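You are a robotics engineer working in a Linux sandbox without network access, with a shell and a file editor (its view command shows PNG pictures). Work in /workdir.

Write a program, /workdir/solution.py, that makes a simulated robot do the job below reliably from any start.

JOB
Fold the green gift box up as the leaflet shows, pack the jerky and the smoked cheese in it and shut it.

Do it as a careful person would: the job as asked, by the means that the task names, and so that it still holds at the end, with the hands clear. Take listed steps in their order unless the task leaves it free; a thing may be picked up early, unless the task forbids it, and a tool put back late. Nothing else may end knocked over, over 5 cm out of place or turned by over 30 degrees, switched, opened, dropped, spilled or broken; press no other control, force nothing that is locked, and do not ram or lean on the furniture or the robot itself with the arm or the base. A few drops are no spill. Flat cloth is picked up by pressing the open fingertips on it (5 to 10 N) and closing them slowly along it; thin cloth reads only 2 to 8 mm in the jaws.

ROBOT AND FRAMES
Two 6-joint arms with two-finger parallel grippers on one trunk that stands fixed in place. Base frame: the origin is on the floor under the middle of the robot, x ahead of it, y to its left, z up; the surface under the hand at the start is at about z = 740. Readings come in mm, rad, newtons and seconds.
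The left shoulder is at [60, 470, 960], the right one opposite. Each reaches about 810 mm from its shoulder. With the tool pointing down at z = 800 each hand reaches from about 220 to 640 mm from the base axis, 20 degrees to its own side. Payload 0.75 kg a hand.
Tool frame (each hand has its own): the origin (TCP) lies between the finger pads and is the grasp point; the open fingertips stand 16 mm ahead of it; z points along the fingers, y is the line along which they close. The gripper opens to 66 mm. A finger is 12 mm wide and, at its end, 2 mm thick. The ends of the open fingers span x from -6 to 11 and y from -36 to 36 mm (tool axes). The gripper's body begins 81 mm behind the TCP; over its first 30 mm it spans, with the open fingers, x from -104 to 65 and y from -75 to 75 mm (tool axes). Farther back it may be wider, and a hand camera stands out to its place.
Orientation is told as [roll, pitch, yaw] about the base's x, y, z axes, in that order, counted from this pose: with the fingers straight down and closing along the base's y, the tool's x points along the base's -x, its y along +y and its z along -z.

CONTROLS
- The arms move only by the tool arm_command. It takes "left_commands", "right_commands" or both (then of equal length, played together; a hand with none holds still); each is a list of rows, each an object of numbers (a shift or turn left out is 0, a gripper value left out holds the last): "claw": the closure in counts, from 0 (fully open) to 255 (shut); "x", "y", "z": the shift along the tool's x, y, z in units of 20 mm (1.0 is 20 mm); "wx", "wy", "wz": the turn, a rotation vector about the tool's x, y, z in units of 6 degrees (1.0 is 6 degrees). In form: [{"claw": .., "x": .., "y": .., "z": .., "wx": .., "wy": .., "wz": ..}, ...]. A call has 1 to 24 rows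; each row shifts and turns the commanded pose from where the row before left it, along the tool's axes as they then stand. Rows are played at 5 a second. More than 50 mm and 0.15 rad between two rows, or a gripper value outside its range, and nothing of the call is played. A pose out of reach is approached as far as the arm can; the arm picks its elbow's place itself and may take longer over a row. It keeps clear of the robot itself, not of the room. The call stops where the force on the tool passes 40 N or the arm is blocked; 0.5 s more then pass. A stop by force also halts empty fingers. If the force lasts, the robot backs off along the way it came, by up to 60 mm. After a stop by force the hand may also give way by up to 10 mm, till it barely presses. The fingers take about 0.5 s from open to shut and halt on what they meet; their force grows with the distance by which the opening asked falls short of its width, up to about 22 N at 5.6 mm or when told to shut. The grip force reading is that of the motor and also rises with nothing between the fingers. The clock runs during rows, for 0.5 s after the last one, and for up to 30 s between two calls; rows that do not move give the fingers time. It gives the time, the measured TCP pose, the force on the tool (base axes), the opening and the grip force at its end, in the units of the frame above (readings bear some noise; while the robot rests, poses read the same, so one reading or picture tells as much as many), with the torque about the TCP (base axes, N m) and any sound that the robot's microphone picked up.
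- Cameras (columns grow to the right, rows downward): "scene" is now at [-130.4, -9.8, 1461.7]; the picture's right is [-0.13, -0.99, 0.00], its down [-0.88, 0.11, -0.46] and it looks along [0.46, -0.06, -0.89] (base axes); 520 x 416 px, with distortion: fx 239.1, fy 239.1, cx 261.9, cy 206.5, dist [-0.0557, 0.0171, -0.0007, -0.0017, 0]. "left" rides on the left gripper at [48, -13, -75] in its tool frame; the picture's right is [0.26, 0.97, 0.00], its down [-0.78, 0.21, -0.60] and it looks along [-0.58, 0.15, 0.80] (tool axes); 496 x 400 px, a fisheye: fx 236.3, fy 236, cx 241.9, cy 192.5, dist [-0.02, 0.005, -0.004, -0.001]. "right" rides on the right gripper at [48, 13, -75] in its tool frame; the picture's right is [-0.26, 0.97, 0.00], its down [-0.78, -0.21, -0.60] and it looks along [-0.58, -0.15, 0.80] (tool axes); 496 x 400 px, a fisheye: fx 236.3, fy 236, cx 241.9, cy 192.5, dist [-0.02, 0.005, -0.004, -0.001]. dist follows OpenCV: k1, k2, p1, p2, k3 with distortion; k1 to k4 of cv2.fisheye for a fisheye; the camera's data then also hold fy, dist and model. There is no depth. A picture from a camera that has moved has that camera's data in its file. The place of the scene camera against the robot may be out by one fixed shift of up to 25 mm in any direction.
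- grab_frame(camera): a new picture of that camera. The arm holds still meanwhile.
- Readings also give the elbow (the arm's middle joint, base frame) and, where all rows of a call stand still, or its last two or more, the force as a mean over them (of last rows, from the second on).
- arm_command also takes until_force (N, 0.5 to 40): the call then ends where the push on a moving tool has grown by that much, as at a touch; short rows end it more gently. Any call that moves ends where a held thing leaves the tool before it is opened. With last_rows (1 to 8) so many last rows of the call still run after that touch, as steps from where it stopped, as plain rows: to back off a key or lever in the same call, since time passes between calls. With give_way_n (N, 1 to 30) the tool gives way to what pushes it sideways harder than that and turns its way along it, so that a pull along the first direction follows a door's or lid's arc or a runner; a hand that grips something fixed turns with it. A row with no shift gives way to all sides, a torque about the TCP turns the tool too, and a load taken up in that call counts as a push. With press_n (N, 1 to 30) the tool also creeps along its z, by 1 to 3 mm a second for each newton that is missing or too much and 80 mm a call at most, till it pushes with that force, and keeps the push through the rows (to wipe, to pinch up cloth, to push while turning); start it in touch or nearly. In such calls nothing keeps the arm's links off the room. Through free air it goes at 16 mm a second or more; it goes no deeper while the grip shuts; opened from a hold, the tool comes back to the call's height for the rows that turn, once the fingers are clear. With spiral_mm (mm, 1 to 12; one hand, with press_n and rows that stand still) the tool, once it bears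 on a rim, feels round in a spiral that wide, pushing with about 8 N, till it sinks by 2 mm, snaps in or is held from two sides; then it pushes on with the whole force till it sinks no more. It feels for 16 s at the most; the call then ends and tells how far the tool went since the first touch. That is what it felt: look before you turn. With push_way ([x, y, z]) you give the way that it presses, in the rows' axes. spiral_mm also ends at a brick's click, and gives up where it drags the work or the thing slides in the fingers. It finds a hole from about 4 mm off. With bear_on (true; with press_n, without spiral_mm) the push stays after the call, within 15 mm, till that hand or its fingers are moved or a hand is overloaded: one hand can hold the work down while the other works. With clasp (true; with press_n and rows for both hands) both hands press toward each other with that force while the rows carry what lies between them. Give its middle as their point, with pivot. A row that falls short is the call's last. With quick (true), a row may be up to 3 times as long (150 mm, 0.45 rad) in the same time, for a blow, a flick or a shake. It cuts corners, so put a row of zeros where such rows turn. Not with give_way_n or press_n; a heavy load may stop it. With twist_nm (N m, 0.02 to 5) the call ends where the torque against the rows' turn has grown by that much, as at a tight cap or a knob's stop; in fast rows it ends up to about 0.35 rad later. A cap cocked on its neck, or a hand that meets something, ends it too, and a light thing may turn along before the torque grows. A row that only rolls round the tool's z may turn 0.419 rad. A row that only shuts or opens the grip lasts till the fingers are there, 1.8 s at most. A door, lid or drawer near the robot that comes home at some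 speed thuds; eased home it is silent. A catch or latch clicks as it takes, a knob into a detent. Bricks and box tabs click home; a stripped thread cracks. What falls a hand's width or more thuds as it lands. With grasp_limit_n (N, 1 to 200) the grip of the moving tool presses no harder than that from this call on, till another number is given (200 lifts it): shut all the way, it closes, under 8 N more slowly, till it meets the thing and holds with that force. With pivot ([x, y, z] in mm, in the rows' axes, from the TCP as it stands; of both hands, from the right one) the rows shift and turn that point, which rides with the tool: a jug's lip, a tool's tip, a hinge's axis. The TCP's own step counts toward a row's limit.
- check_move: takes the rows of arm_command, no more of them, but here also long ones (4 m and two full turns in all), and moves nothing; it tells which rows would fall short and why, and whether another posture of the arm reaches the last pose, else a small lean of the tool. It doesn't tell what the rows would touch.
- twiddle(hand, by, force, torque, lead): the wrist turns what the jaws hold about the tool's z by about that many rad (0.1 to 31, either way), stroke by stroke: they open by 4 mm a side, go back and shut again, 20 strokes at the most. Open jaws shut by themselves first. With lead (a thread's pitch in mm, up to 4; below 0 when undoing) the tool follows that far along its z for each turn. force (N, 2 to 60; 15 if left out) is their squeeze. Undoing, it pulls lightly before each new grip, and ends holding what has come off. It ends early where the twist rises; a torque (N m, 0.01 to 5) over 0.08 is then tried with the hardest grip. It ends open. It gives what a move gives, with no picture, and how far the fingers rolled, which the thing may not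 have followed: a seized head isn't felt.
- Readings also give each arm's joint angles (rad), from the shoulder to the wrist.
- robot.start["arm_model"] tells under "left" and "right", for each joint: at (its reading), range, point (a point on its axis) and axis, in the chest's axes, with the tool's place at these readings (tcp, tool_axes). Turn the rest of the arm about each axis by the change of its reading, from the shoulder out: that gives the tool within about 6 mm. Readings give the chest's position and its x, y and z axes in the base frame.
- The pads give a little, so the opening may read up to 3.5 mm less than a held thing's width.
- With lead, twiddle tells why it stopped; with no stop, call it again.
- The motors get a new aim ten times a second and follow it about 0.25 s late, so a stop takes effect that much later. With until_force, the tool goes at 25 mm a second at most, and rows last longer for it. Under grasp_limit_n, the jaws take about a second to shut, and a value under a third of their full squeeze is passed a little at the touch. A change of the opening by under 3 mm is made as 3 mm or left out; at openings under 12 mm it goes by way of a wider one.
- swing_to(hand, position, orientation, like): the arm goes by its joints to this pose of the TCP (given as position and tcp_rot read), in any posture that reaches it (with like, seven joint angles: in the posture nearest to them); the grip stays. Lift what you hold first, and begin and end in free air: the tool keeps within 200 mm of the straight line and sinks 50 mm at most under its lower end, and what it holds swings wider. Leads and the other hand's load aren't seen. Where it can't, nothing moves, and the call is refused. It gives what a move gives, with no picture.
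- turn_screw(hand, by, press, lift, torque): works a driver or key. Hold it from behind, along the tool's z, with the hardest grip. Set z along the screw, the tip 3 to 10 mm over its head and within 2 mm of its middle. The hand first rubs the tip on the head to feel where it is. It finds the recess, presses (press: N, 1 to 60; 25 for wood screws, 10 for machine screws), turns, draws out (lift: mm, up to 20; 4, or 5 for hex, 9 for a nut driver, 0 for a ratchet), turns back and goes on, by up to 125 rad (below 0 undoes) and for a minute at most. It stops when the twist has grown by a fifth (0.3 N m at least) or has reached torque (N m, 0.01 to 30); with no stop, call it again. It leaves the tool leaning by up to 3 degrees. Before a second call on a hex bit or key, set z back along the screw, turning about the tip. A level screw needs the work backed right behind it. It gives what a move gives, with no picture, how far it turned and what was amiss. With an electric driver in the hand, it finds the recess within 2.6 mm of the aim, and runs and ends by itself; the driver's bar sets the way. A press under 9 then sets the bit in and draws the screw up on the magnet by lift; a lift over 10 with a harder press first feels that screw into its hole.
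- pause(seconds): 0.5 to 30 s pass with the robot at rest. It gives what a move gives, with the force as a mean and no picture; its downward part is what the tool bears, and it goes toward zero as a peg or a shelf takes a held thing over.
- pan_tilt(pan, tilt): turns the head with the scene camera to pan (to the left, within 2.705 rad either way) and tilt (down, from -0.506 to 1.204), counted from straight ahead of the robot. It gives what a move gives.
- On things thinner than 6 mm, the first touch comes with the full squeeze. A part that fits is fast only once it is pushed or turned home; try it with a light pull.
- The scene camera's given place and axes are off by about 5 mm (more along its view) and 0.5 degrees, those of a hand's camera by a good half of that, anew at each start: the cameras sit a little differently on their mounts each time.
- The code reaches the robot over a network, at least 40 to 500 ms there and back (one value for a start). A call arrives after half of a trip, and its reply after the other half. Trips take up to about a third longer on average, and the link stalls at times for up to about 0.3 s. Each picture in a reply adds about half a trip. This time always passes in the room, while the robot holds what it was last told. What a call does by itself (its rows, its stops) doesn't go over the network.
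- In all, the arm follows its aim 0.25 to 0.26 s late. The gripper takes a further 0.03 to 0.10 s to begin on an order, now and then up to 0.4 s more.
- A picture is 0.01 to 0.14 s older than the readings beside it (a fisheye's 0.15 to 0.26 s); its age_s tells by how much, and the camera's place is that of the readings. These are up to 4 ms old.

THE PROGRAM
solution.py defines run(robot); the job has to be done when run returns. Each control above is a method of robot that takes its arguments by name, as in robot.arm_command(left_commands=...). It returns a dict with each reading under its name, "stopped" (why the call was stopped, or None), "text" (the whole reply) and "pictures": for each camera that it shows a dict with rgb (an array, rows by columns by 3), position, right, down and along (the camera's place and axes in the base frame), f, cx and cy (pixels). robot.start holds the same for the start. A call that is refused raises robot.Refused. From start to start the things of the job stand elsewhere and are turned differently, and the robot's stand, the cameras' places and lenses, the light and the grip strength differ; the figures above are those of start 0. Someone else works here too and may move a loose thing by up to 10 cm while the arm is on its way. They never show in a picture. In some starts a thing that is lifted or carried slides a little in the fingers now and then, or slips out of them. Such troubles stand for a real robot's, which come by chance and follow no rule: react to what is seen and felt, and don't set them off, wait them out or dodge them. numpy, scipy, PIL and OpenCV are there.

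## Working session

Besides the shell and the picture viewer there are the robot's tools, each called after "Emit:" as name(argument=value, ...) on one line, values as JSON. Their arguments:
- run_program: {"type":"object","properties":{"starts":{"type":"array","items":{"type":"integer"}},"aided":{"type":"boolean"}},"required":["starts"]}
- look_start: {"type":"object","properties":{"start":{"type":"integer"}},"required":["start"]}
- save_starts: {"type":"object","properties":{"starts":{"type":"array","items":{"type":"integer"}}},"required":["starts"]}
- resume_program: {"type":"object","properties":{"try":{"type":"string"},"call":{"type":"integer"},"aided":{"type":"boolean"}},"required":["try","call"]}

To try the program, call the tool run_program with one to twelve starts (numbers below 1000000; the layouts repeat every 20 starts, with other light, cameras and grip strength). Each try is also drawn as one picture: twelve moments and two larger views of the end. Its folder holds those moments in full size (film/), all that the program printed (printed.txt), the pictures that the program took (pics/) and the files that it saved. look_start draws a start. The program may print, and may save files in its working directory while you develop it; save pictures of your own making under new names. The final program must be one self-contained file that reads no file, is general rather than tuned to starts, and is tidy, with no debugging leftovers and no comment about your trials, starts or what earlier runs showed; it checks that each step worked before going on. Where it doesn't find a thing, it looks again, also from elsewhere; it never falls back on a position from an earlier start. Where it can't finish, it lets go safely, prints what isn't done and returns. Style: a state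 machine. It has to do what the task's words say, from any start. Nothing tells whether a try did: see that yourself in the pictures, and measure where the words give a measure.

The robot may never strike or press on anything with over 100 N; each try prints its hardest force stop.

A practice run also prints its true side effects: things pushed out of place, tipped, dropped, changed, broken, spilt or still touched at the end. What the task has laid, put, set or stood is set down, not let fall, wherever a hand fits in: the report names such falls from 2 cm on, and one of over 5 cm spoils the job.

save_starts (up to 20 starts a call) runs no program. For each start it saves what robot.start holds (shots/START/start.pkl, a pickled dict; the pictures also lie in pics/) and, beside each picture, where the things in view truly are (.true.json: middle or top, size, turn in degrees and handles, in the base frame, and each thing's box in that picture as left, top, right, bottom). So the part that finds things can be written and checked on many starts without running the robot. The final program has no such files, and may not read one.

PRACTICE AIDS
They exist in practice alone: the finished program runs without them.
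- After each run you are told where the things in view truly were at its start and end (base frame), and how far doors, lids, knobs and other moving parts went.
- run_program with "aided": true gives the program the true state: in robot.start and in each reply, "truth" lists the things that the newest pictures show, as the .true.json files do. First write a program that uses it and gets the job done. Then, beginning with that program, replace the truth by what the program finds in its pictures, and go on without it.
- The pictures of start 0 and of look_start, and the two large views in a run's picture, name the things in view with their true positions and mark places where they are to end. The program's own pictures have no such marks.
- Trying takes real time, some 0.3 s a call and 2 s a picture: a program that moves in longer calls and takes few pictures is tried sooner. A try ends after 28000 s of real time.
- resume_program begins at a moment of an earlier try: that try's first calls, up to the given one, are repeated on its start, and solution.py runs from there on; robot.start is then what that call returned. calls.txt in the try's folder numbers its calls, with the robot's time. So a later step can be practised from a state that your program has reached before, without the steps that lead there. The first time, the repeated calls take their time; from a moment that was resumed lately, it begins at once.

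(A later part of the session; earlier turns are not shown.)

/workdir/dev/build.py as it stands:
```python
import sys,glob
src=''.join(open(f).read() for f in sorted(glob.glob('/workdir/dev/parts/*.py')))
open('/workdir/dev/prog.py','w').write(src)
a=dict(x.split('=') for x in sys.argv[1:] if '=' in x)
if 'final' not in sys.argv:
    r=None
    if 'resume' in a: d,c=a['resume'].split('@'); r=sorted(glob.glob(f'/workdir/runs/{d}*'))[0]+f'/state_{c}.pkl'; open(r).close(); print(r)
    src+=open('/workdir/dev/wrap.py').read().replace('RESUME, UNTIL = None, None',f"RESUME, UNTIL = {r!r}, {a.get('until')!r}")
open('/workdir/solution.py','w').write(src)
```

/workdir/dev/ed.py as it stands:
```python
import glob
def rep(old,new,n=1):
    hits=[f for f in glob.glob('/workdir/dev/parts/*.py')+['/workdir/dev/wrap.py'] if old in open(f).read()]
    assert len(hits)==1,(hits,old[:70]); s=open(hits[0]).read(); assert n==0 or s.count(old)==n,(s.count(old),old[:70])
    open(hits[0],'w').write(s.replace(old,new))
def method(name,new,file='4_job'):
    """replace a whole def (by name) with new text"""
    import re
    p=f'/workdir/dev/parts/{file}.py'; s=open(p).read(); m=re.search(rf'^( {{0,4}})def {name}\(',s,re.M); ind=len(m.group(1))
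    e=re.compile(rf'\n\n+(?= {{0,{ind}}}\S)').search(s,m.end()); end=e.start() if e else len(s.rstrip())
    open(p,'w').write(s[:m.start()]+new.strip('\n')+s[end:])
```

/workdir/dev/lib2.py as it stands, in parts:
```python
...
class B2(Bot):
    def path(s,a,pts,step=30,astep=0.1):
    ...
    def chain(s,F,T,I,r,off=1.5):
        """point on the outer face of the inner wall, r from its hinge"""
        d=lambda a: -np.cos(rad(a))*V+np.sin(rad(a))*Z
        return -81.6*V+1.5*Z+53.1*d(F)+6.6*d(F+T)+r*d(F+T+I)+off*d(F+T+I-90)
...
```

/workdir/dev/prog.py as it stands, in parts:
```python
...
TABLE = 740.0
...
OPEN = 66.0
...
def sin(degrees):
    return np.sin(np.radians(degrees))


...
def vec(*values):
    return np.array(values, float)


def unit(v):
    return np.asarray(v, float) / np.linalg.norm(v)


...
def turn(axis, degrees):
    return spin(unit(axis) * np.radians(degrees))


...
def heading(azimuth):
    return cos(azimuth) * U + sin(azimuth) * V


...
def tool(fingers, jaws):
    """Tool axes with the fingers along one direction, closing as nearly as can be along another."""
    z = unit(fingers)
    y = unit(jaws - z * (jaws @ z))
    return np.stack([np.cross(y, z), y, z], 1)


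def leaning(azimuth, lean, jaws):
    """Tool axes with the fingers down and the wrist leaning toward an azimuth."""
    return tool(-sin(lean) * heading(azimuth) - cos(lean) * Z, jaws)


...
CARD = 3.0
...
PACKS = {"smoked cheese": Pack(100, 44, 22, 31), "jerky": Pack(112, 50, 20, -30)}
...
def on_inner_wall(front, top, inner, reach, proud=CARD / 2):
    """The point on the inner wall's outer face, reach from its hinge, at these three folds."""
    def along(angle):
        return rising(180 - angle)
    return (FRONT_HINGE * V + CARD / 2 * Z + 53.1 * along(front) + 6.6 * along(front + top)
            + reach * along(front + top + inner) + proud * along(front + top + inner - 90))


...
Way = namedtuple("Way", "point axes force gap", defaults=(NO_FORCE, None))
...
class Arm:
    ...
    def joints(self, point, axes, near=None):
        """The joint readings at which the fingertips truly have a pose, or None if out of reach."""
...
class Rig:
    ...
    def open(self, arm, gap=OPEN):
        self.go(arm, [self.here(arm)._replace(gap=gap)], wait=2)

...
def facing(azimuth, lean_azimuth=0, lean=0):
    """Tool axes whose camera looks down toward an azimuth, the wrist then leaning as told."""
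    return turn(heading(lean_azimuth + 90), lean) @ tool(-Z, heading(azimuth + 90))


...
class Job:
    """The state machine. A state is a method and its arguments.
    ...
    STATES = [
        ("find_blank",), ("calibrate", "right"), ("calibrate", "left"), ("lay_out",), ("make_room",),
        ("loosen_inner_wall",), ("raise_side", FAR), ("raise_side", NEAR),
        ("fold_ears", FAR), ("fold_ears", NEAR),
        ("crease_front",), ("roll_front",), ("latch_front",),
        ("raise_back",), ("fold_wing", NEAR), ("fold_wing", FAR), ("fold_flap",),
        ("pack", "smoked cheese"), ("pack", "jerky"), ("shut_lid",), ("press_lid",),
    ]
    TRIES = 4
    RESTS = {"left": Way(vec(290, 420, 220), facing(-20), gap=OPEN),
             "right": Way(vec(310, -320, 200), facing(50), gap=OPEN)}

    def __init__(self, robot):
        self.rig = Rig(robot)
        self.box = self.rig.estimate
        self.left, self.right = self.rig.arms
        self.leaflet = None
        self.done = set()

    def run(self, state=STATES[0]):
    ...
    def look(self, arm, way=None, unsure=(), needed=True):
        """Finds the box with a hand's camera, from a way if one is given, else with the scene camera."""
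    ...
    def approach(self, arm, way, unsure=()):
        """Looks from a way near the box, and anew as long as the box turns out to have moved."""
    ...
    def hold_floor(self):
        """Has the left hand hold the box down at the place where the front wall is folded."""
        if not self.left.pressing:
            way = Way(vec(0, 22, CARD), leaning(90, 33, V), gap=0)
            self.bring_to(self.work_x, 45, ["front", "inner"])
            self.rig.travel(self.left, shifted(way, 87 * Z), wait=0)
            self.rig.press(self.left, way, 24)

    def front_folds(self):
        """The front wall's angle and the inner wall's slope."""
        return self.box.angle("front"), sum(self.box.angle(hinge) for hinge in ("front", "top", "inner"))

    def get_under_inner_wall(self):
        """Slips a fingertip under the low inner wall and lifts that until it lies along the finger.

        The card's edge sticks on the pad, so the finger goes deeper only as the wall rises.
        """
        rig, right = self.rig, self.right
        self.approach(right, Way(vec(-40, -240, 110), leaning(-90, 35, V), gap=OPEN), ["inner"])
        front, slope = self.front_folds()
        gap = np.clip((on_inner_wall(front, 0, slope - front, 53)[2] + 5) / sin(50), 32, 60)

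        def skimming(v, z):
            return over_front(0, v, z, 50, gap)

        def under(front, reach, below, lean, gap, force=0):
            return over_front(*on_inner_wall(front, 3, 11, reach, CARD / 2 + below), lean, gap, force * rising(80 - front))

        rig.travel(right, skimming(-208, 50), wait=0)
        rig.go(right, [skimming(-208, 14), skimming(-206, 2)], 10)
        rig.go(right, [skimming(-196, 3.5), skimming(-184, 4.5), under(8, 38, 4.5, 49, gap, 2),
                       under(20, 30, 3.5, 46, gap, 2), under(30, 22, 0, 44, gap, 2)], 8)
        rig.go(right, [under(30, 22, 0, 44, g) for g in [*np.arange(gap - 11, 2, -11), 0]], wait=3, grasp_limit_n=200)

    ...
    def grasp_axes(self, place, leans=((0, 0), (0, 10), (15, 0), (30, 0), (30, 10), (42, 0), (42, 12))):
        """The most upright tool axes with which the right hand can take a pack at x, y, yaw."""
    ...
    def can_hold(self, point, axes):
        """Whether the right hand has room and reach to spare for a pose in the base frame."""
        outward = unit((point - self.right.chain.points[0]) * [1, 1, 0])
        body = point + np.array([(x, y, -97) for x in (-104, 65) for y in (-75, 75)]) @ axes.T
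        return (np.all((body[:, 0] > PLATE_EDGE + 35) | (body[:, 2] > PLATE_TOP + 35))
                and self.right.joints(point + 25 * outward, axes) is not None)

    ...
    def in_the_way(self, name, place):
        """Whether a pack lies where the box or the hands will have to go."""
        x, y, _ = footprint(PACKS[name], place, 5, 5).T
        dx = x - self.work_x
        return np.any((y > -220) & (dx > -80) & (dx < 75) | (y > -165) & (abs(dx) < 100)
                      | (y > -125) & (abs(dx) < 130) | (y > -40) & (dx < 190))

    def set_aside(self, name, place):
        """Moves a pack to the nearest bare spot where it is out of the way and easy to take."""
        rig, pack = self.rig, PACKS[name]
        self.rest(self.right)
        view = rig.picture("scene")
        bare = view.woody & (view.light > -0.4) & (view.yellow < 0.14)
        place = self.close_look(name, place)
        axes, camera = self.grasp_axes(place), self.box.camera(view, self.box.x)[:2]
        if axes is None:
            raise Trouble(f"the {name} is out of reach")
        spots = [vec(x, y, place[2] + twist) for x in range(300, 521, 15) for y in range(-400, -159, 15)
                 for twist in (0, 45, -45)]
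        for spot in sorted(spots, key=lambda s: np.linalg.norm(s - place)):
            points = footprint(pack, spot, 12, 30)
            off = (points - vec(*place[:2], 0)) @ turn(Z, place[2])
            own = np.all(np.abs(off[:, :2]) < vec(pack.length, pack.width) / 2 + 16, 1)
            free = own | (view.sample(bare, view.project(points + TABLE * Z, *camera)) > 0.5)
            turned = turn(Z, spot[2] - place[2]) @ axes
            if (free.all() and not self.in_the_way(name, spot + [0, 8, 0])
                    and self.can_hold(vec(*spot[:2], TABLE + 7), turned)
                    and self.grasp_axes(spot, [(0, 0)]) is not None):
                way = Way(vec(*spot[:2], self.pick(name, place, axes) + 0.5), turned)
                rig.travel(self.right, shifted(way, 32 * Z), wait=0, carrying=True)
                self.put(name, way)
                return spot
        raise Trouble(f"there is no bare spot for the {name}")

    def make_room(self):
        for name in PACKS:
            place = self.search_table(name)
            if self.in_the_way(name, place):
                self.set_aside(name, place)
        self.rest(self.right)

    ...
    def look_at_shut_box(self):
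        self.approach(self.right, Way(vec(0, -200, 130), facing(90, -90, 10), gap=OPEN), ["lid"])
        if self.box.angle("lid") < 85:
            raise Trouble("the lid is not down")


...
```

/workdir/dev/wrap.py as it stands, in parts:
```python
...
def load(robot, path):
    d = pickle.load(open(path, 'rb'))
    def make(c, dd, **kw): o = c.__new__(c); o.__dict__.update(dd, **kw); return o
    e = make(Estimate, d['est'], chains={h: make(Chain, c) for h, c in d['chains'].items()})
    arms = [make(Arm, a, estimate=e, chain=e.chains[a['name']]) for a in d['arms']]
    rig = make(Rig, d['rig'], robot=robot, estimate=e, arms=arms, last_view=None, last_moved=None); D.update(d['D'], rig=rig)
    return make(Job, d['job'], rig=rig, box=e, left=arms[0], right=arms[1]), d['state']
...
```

```bash
cd /workdir; cat dev/clear.py
```

```text
import numpy as np
def hand_pts(op):
    P=[(x,y,z) for x in np.linspace(-104,65,8) for y in np.linspace(-75,75,7) for z in (-97,-127,-160) if not(x<-60 and abs(y)>51)]
    for s in(1,-1):
        for z,t,x0,x1 in((0,2,-5,6),(-20,11,-7,12),(-45,23,-10,25),(-71,35,-15,45),(-97,35,-15,50)):
            P+=[(x,s*(op/2+y),z) for x in(x0,x1) for y in(0,t)]
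    return np.array(P,float)
def dist(Q,p,R,op):
    q=(Q-p)@R
    def box(lo,hi): return np.linalg.norm(np.maximum(np.maximum(np.array(lo)-q,q-np.array(hi)),0),axis=1).min()
    return min(box([-60,-75,-170],[65,75,-97]),box([-104,-51,-170],[65,51,-97]),box([-15,-op/2-35,-97],[48,op/2+35,-60]),box([-9,-op/2-20,-60],[25,op/2+20,-25]),box([-6,-op/2-6,-25],[10,op/2+6,0]))
def clear(A,B):
    PA=hand_pts(A[2])@A[1].T+A[0]; PB=hand_pts(B[2])@B[1].T+B[0]
    return min(dist(PA,*B),dist(PB,*A)),PA,PB
```

```bash
cd /workdir; python3 - <<'E'
import sys; sys.path.insert(0,'dev')
from ed import *
rep('''        rig, right = self.rig, self.right
        self.approach(right, Way(vec(-40, -240, 110), leaning(-90, 35, V), gap=OPEN), ["inner"])
        front, slope = self.front_folds()
        gap = np.clip((on_inner_wall(front, 0, slope - front, 53)[2] + 5) / sin(50), 32, 60)
''','''        rig, right, gap = self.rig, self.right, 58
        self.approach(right, Way(vec(-40, -240, 110), leaning(-90, 35, V), gap=OPEN), ["inner"])
''')
E
python3 dev/build.py; python3 dev/lk.py 052_start20@523 052_start20@524 052_start21@517 052_start21@518 2>&1 | tail -5
```

```text
052_start20@523 look:933 True [340.   -3.2  -0.2] [89. 86. 94. 90. 91. 91. 90. 88. 90. 90. 89. 88. 90. 90.]
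052_start20@524 look:934 False [341.4  -4.   -0.1] [89. 86. 94. 90. 90. 92. 90. 88. 90. 90. 89. 88. 90. 90.]
052_start21@517 look:933 True [359.9  -4.4   0.3] [89. 86. 94. 90. 91. 91. 90. 88. 90. 90. 89. 88. 90. 90.]
052_start21@518 look:934 False [356.   -6.5  -0. ] [89. 86. 94. 90. 90. 92. 90. 88. 90. 90. 89. 88. 90. 90.]
```

View /workdir/v.png

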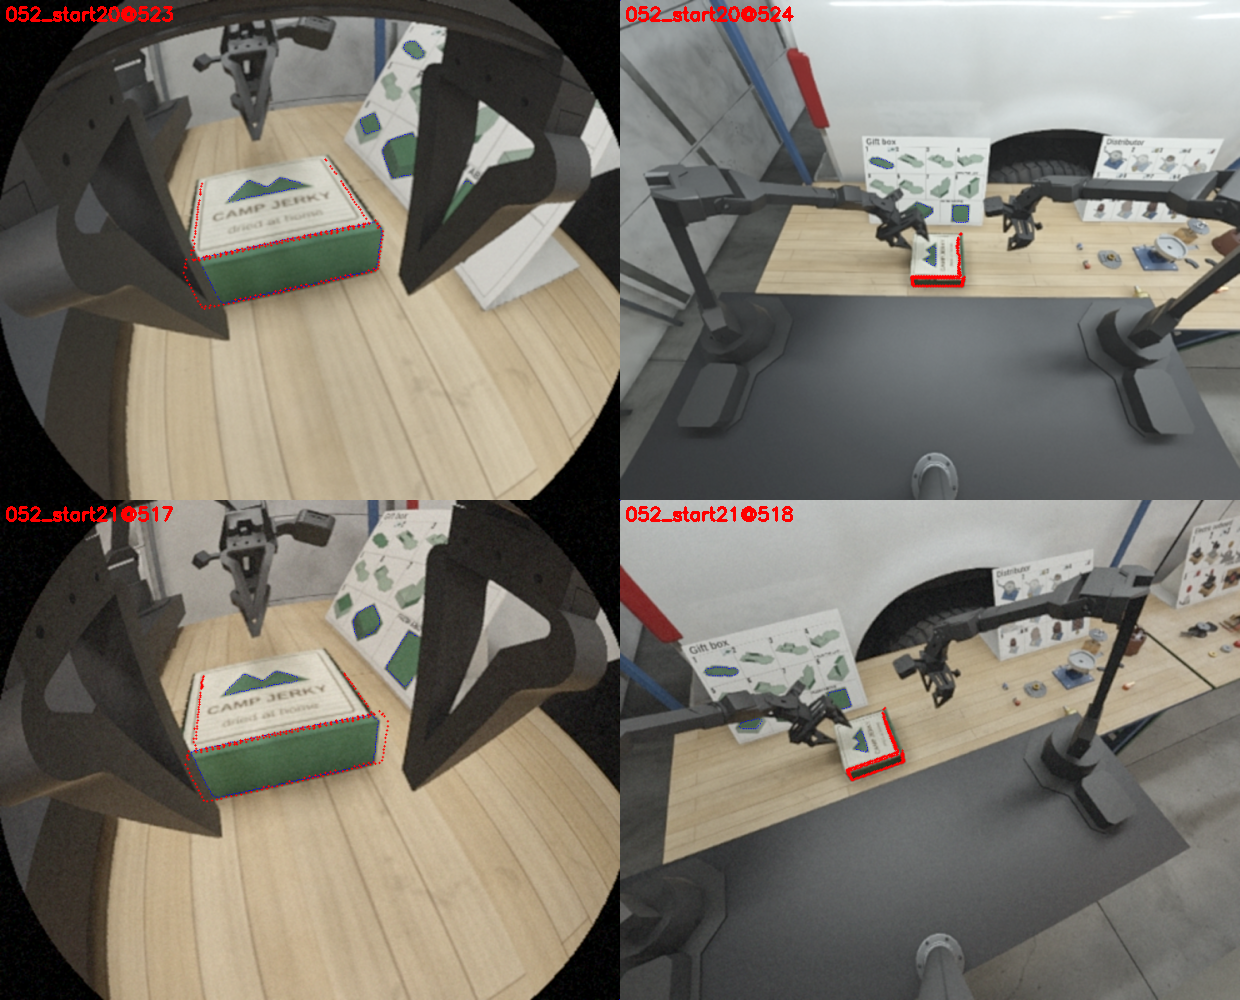

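```bash
cd /workdir; python3 - <<'E'
import sys; sys.path.insert(0,'dev')
from ed import *
rep('''        self.approach(self.right, Way(vec(0, -200, 130), facing(90, -90, 10), gap=OPEN), ["lid"])''','''        self.look(self.right, Way(vec(0, -200, 130), facing(90, -90, 10), gap=OPEN), ["lid"])''')
E
python3 dev/build.py; ls shots; cat > /tmp/r.py <<'E'
import sys,pickle,json,glob; sys.path.insert(0,'/workdir/dev')
from prog import *
np.set_printoptions(precision=0,suppress=True,linewidth=200)
for s in range(20):
    st=pickle.load(open(f'/workdir/shots/{s}/start.pkl','rb')); T={}
    for f in glob.glob(f'/workdir/shots/{s}/pics/*.true.json'):
        for t in json.load(open(f))['things']: T[t['name']]=vec(*t.get('centre',[0,0])[:2],t.get('yaw',0))
    class R: start=st; Refused=KeyError
    job=Job(R); out=f'{s:2d}'
    for n in PACKS:
        p=T[n]; ok=[l for l in ((0, 0), (0, 10), (15, 0), (30, 0), (30, 10), (42, 0), (42, 12),(42,20),(50,12),(55,20)) if job.grasp_axes(p,[l]) is not None]
        out+=f'  {n[:5]} {p} r={np.linalg.norm(p[:2]-job.right.chain.points[0][:2]):.0f} {ok[:1]}'
    print(out)
E
python3 /tmp/r.py
```

```text
0
1
10
11
12
13
14
15
16
17
18
19
2
3
4
5
6
7
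8
9
 0  smoke [ 466. -228.  161.] r=473 [(0, 0)]  jerky [ 381. -315.  174.] r=357 [(0, 0)]
 1  smoke [ 321. -227.   83.] r=357 [(0, 0)]  jerky [ 518. -200.  -66.] r=532 [(0, 0)]
 2  smoke [ 598. -156.  160.] r=623 [(30, 0)]  jerky [ 320. -180.   87.] r=390 [(0, 0)]
 3  smoke [ 438. -240.  173.] r=443 [(0, 0)]  jerky [ 313. -262.  -88.] r=328 [(0, 0)]
 4  smoke [546. -33. -76.] r=654 [(42, 20)]  jerky [ 394. -148. -162.] r=464 [(0, 0)]
 5  smoke [ 379. -197. -177.] r=420 [(0, 0)]  jerky [ 382. -124.    7.] r=473 [(0, 0)]
 6  smoke [ 627. -161. -142.] r=646 [(30, 0)]  jerky [ 466. -140.   14.] r=523 [(0, 0)]
 7  smoke [ 565. -160. -154.] r=593 [(15, 0)]  jerky [ 423. -313.  -79.] r=396 [(0, 0)]
 8  smoke [ 609. -287.  -98.] r=579 [(0, 10)]  jerky [ 332. -260.  179.] r=344 [(0, 0)]
 9  smoke [ 414. -237.  -37.] r=424 [(0, 0)]  jerky [ 308. -310.  -88.] r=295 [(0, 0)]
10  smoke [ 544. -160.  -41.] r=575 [(0, 0)]  jerky [ 419. -137.  114.] r=490 [(0, 0)]
11  smoke [ 534. -140.   24.] r=577 [(0, 10)]  jerky [ 390. -183.   19.] r=437 [(0, 0)]
12  smoke [ 369. -165.  170.] r=434 [(0, 0)]  jerky [ 523. -157.  108.] r=559 [(0, 0)]
13  smoke [ 485. -276.   18.] r=467 [(0, 0)]  jerky [ 266. -216.  -43.] r=327 [(0, 10)]
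14  smoke [ 262. -292.   80.] r=269 [(0, 10)]  jerky [ 436. -297.  106.] r=414 [(0, 0)]
15  smoke [520. -81. 135.] r=603 [(0, 10)]  jerky [321. -73.  23.] r=475 [(0, 0)]
16  smoke [ 600. -241.  132.] r=587 [(0, 10)]  jerky [ 283. -248.  110.] r=315 [(0, 10)]
17  smoke [ 512. -261.   23.] r=498 [(0, 0)]  jerky [ 370. -135.  -71.] r=456 [(0, 0)]
18  smoke [ 558. -249.  -68.] r=545 [(0, 0)]  jerky [ 395. -370.  150.] r=350 [(0, 0)]
19  smoke [619. -72.   5.] r=686 [(42, 12)]  jerky [ 462. -203.  -70.] r=483 [(0, 0)]
```

```bash
cd /workdir; for r in 052_start20 052_start21 052_start23 052_start28; do grep -m2 "PACK scene" runs/$r/log.txt; done; cat > /tmp/r2.py <<'E'
import sys,pickle,json,glob; sys.path.insert(0,'/workdir/dev')
from prog import *
np.set_printoptions(precision=0,suppress=True,linewidth=200)
st=pickle.load(open(f'/workdir/shots/4/start.pkl','rb'))
class R: start=st; Refused=KeyError
job=Job(R)
for place in (vec(546,-33,-76),vec(619,-72,5)):
  point = vec(*place[:2], TABLE + 7); inward = unit((job.right.chain.points[0] - point) * [1, 1, 0])
  for pitch,roll,tw in ((30,10,0),(42,12,0),(30,10,20),(42,0,20),(42,12,20),(50,12,20),(50,0,20),(50,12,0)):
    best=-99
    for sg in (1,-1):
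      for s2 in (1,-1):
        along = heading(place[2]+s2*tw); along=along*np.sign(along @ inward); across = np.cross(Z, along)
        axes = turn(along, sg * roll) @ turn(across, pitch) @ tool(-Z, -across)
        for m in range(-40,100,5):
            if job.right.joints(point-m*inward,axes) is not None: best=max(best,m)
    print(place,pitch,roll,tw,best)
E
python3 /tmp/r2.py
```

```text
 94 PACK scene smoked cheese 0.55 [ 476. -232.  159.] err[10. -4.] -2
 96 PACK scene jerky 0.72 [ 386. -318.  174.] err[ 5. -3.] 0
 94 PACK scene smoked cheese 0.56 [ 326. -228.   84.] err[ 5. -1.] 1
111 PACK scene jerky 0.65 [ 526. -200.  114.] err[8. 0.] 0
 94 PACK scene smoked cheese 0.59 [ 452. -238.  171.] err[14.  2.] -2
111 PACK scene jerky 0.74 [ 322. -262.   93.] err[9. 0.] 1
 97 PACK scene smoked cheese 0.40 [ 624. -286.   78.] err[15.  1.] -4
 99 PACK scene jerky 0.78 [ 342. -258.    0.] err[10.  2.] 1
[546. -33. -76.] 30 10 0 10
[546. -33. -76.] 42 12 0 15
[546. -33. -76.] 30 10 20 40
[546. -33. -76.] 42 0 20 30
[546. -33. -76.] 42 12 20 55
[546. -33. -76.] 50 12 20 55
[546. -33. -76.] 50 0 20 35
[546. -33. -76.] 50 12 0 10
[619. -72.   5.] 30 10 0 15
[619. -72.   5.] 42 12 0 35
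[619. -72.   5.] 30 10 20 15
[619. -72.   5.] 42 0 20 40
[619. -72.   5.] 42 12 20 45
[619. -72.   5.] 50 12 20 55
[619. -72.   5.] 50 0 20 50
[619. -72.   5.] 50 12 0 45
```

```bash
cd /workdir; python3 - <<'E'
import sys; sys.path.insert(0,'dev')
from ed import *
method('grasp_axes','''
    def grasp_axes(self, place, upright=False):
        """The most upright tool axes with which the right hand can take a pack at x, y, yaw.

        A far pack is taken with the wrist pitched, rolled and at last twisted; the jaws then turn it.
        """
        point = vec(*place[:2], TABLE + 7)
        inward = unit((self.right.chain.points[0] - point) * [1, 1, 0])
        for (pitch, roll, twist), *signs in product(self.LEANS[:1] if upright else self.LEANS, (1, -1), (1, -1)):
            along = heading(place[2] + signs[0] * twist)
            along *= np.sign(along @ inward)
            across = np.cross(Z, along)
            axes = turn(along, signs[1] * roll) @ turn(across, pitch) @ tool(-Z, -across)
            if self.can_hold(point, axes):
                return axes
        return None
''')
rep('''    TRIES = 4
''','''    TRIES = 4
    LEANS = [(0, 0, 0), (0, 10, 0), (15, 0, 0), (30, 0, 0), (30, 10, 0), (42, 0, 0), (30, 10, 20), (42, 0, 20),
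             (42, 12, 0), (50, 12, 20)]
''')
rep(", [(0, 0)])",", upright=True)",3)
rep('''        spots = [vec(x, y, place[2] + twist) for x''','''        yaw = np.degrees(np.arctan2(axes[0, 1], -axes[1, 1]))
        spots = [vec(x, y, yaw + twist) for x''')
rep('''key=lambda s: np.linalg.norm(s - place)):''','''key=lambda s: np.linalg.norm(s - [*place[:2], yaw])):''')
rep('''turned = turn(Z, spot[2] - place[2]) @ axes''','''turned = turn(Z, spot[2] - yaw) @ axes''')
rep('''            way = Way(vec(0, 22, CARD), leaning(90, 33, V), gap=0)
''','''            way = Way(vec(0, 22, CARD), leaning(90, 33, V), gap=0)
            self.make_room()
''')
E
python3 dev/build.py; (python3 dev/dry2.py 4 600 > /tmp/d3.txt 2>&1; python3 dev/dry2.py 2 600 >> /tmp/d3.txt 2>&1 ) & (python3 dev/dry2.py 19 620 > /tmp/d8.txt 2>&1; python3 dev/dry2.py 15 560 >> /tmp/d8.txt 2>&1); wait; cat /tmp/d3.txt; echo; cat /tmp/d8.txt
```

```text
   put smoked cheese [546. -33. -76.] -> [ 510. -190.  219.]
   put jerky [ 394. -148. -162.] -> [ 390. -280.  198.]
292 latch_front:1352 {'hands': 11}
   put smoked cheese [ 510. -190.  219.] -> [399.   1. 270.]
   put jerky [ 390. -280.  198.] -> [338.   1. 270.]
The box is folded, packed and shut.
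calls 453 seconds 745.3 pictures 63
   put jerky [ 320. -180.   87.] -> [ 315. -295.  267.]
259 get_under_inner_wall:1271 crease_front:1288 {'food': 0}
260 get_under_inner_wall:1272 crease_front:1288 {'food': 4}
278 latch_front:1352 {'hands': 11}
   put smoked cheese [ 598. -156.  160.] -> [ 510. -190.  205.]
   put smoked cheese [ 510. -190.  205.] -> [399.   1. 270.]
   put jerky [ 315. -295.  267.] -> [338.   1. 270.]
The box is folded, packed and shut.
calls 451 seconds 743.3 pictures 63

   put jerky [ 462. -203.  -70.] -> [ 495. -235.  -70.]
278 latch_front:1352 {'hands': 11}
370 pick:1567 set_aside:1611 pack:1647 {'leaflet': 0}
371 pick:1569 set_aside:1611 pack:1647 {'leaflet': 3}
   put smoked cheese [619. -72.   5.] -> [ 405. -280.  205.]
   put smoked cheese [ 405. -280.  205.] -> [399.   1. 270.]
   put jerky [ 495. -235.  -70.] -> [338.   1. 270.]
The box is folded, packed and shut.
calls 451 seconds 746.1 pictures 63
74 pick:1565 set_aside:1611 make_room:1621 {'leaflet': 1}
75 pick:1566 set_aside:1611 make_room:1621 {'leaflet': -4}
76 pick:1567 set_aside:1611 make_room:1621 {'leaflet': -4}
77 pick:1569 set_aside:1611 make_room:1621 {'leaflet': -1}
   put smoked cheese [520. -81. 135.] -> [ 510. -190.   90.]
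   put jerky [321. -73.  23.] -> [ 300. -265.  158.]
292 get_under_inner_wall:1271 crease_front:1288 {'food': 5}
311 latch_front:1352 {'hands': 11}
   put smoked cheese [ 510. -190.   90.] -> [399.   1. 270.]
   put jerky [ 300. -265.  158.] -> [338.   1. 270.]
The box is folded, packed and shut.
calls 472 seconds 779.6 pictures 66
```

```bash
cd /workdir; python3 - <<'E'
import sys; sys.path.insert(0,'dev')
from ed import *
rep('''        dx = x - self.work_x
        return np.any((y > -220) & (dx > -80) & (dx < 75) | (y > -165) & (abs(dx) < 100)
                      | (y > -125) & (abs(dx) < 130) | (y > -40) & (dx < 190))
''','''        zones = (-245, -60, 30), (-220, -80, 75), (-165, -100, 100), (-125, -130, 130), (-40, -200, 190)
        return any(np.any((y > right) & (x > self.work_x + near) & (x < self.work_x + far)) for right, near, far in zones)
''')
E
python3 dev/build.py; python3 - <<'E'
import json,glob
for s in range(20):
    T={}
    for f in glob.glob(f'/workdir/shots/{s}/pics/*.true.json'):
        for t in json.load(open(f))['things']: T[t['name']]=t
    print(s,[ (n[:22],[round(v) for v in t['centre']],[round(v) for v in t.get('size',[])],round(t.get('yaw',0))) for n,t in T.items() if 'centre' in t and not n.startswith(('green','jerky','smoked')) and t['centre'][1]>-450 and t['centre'][0]<800][:4])
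E
```

```text
0 []
1 []
2 []
3 []
4 []
5 [('gift box leaflet', [695, 254, 873], [420, 193, 265], -96)]
6 []
7 []
8 []
9 [('gift box leaflet', [654, 34, 873], [420, 193, 265], -93)]
10 []
11 []
12 []
13 []
14 []
15 []
16 []
17 []
18 []
19 []
```

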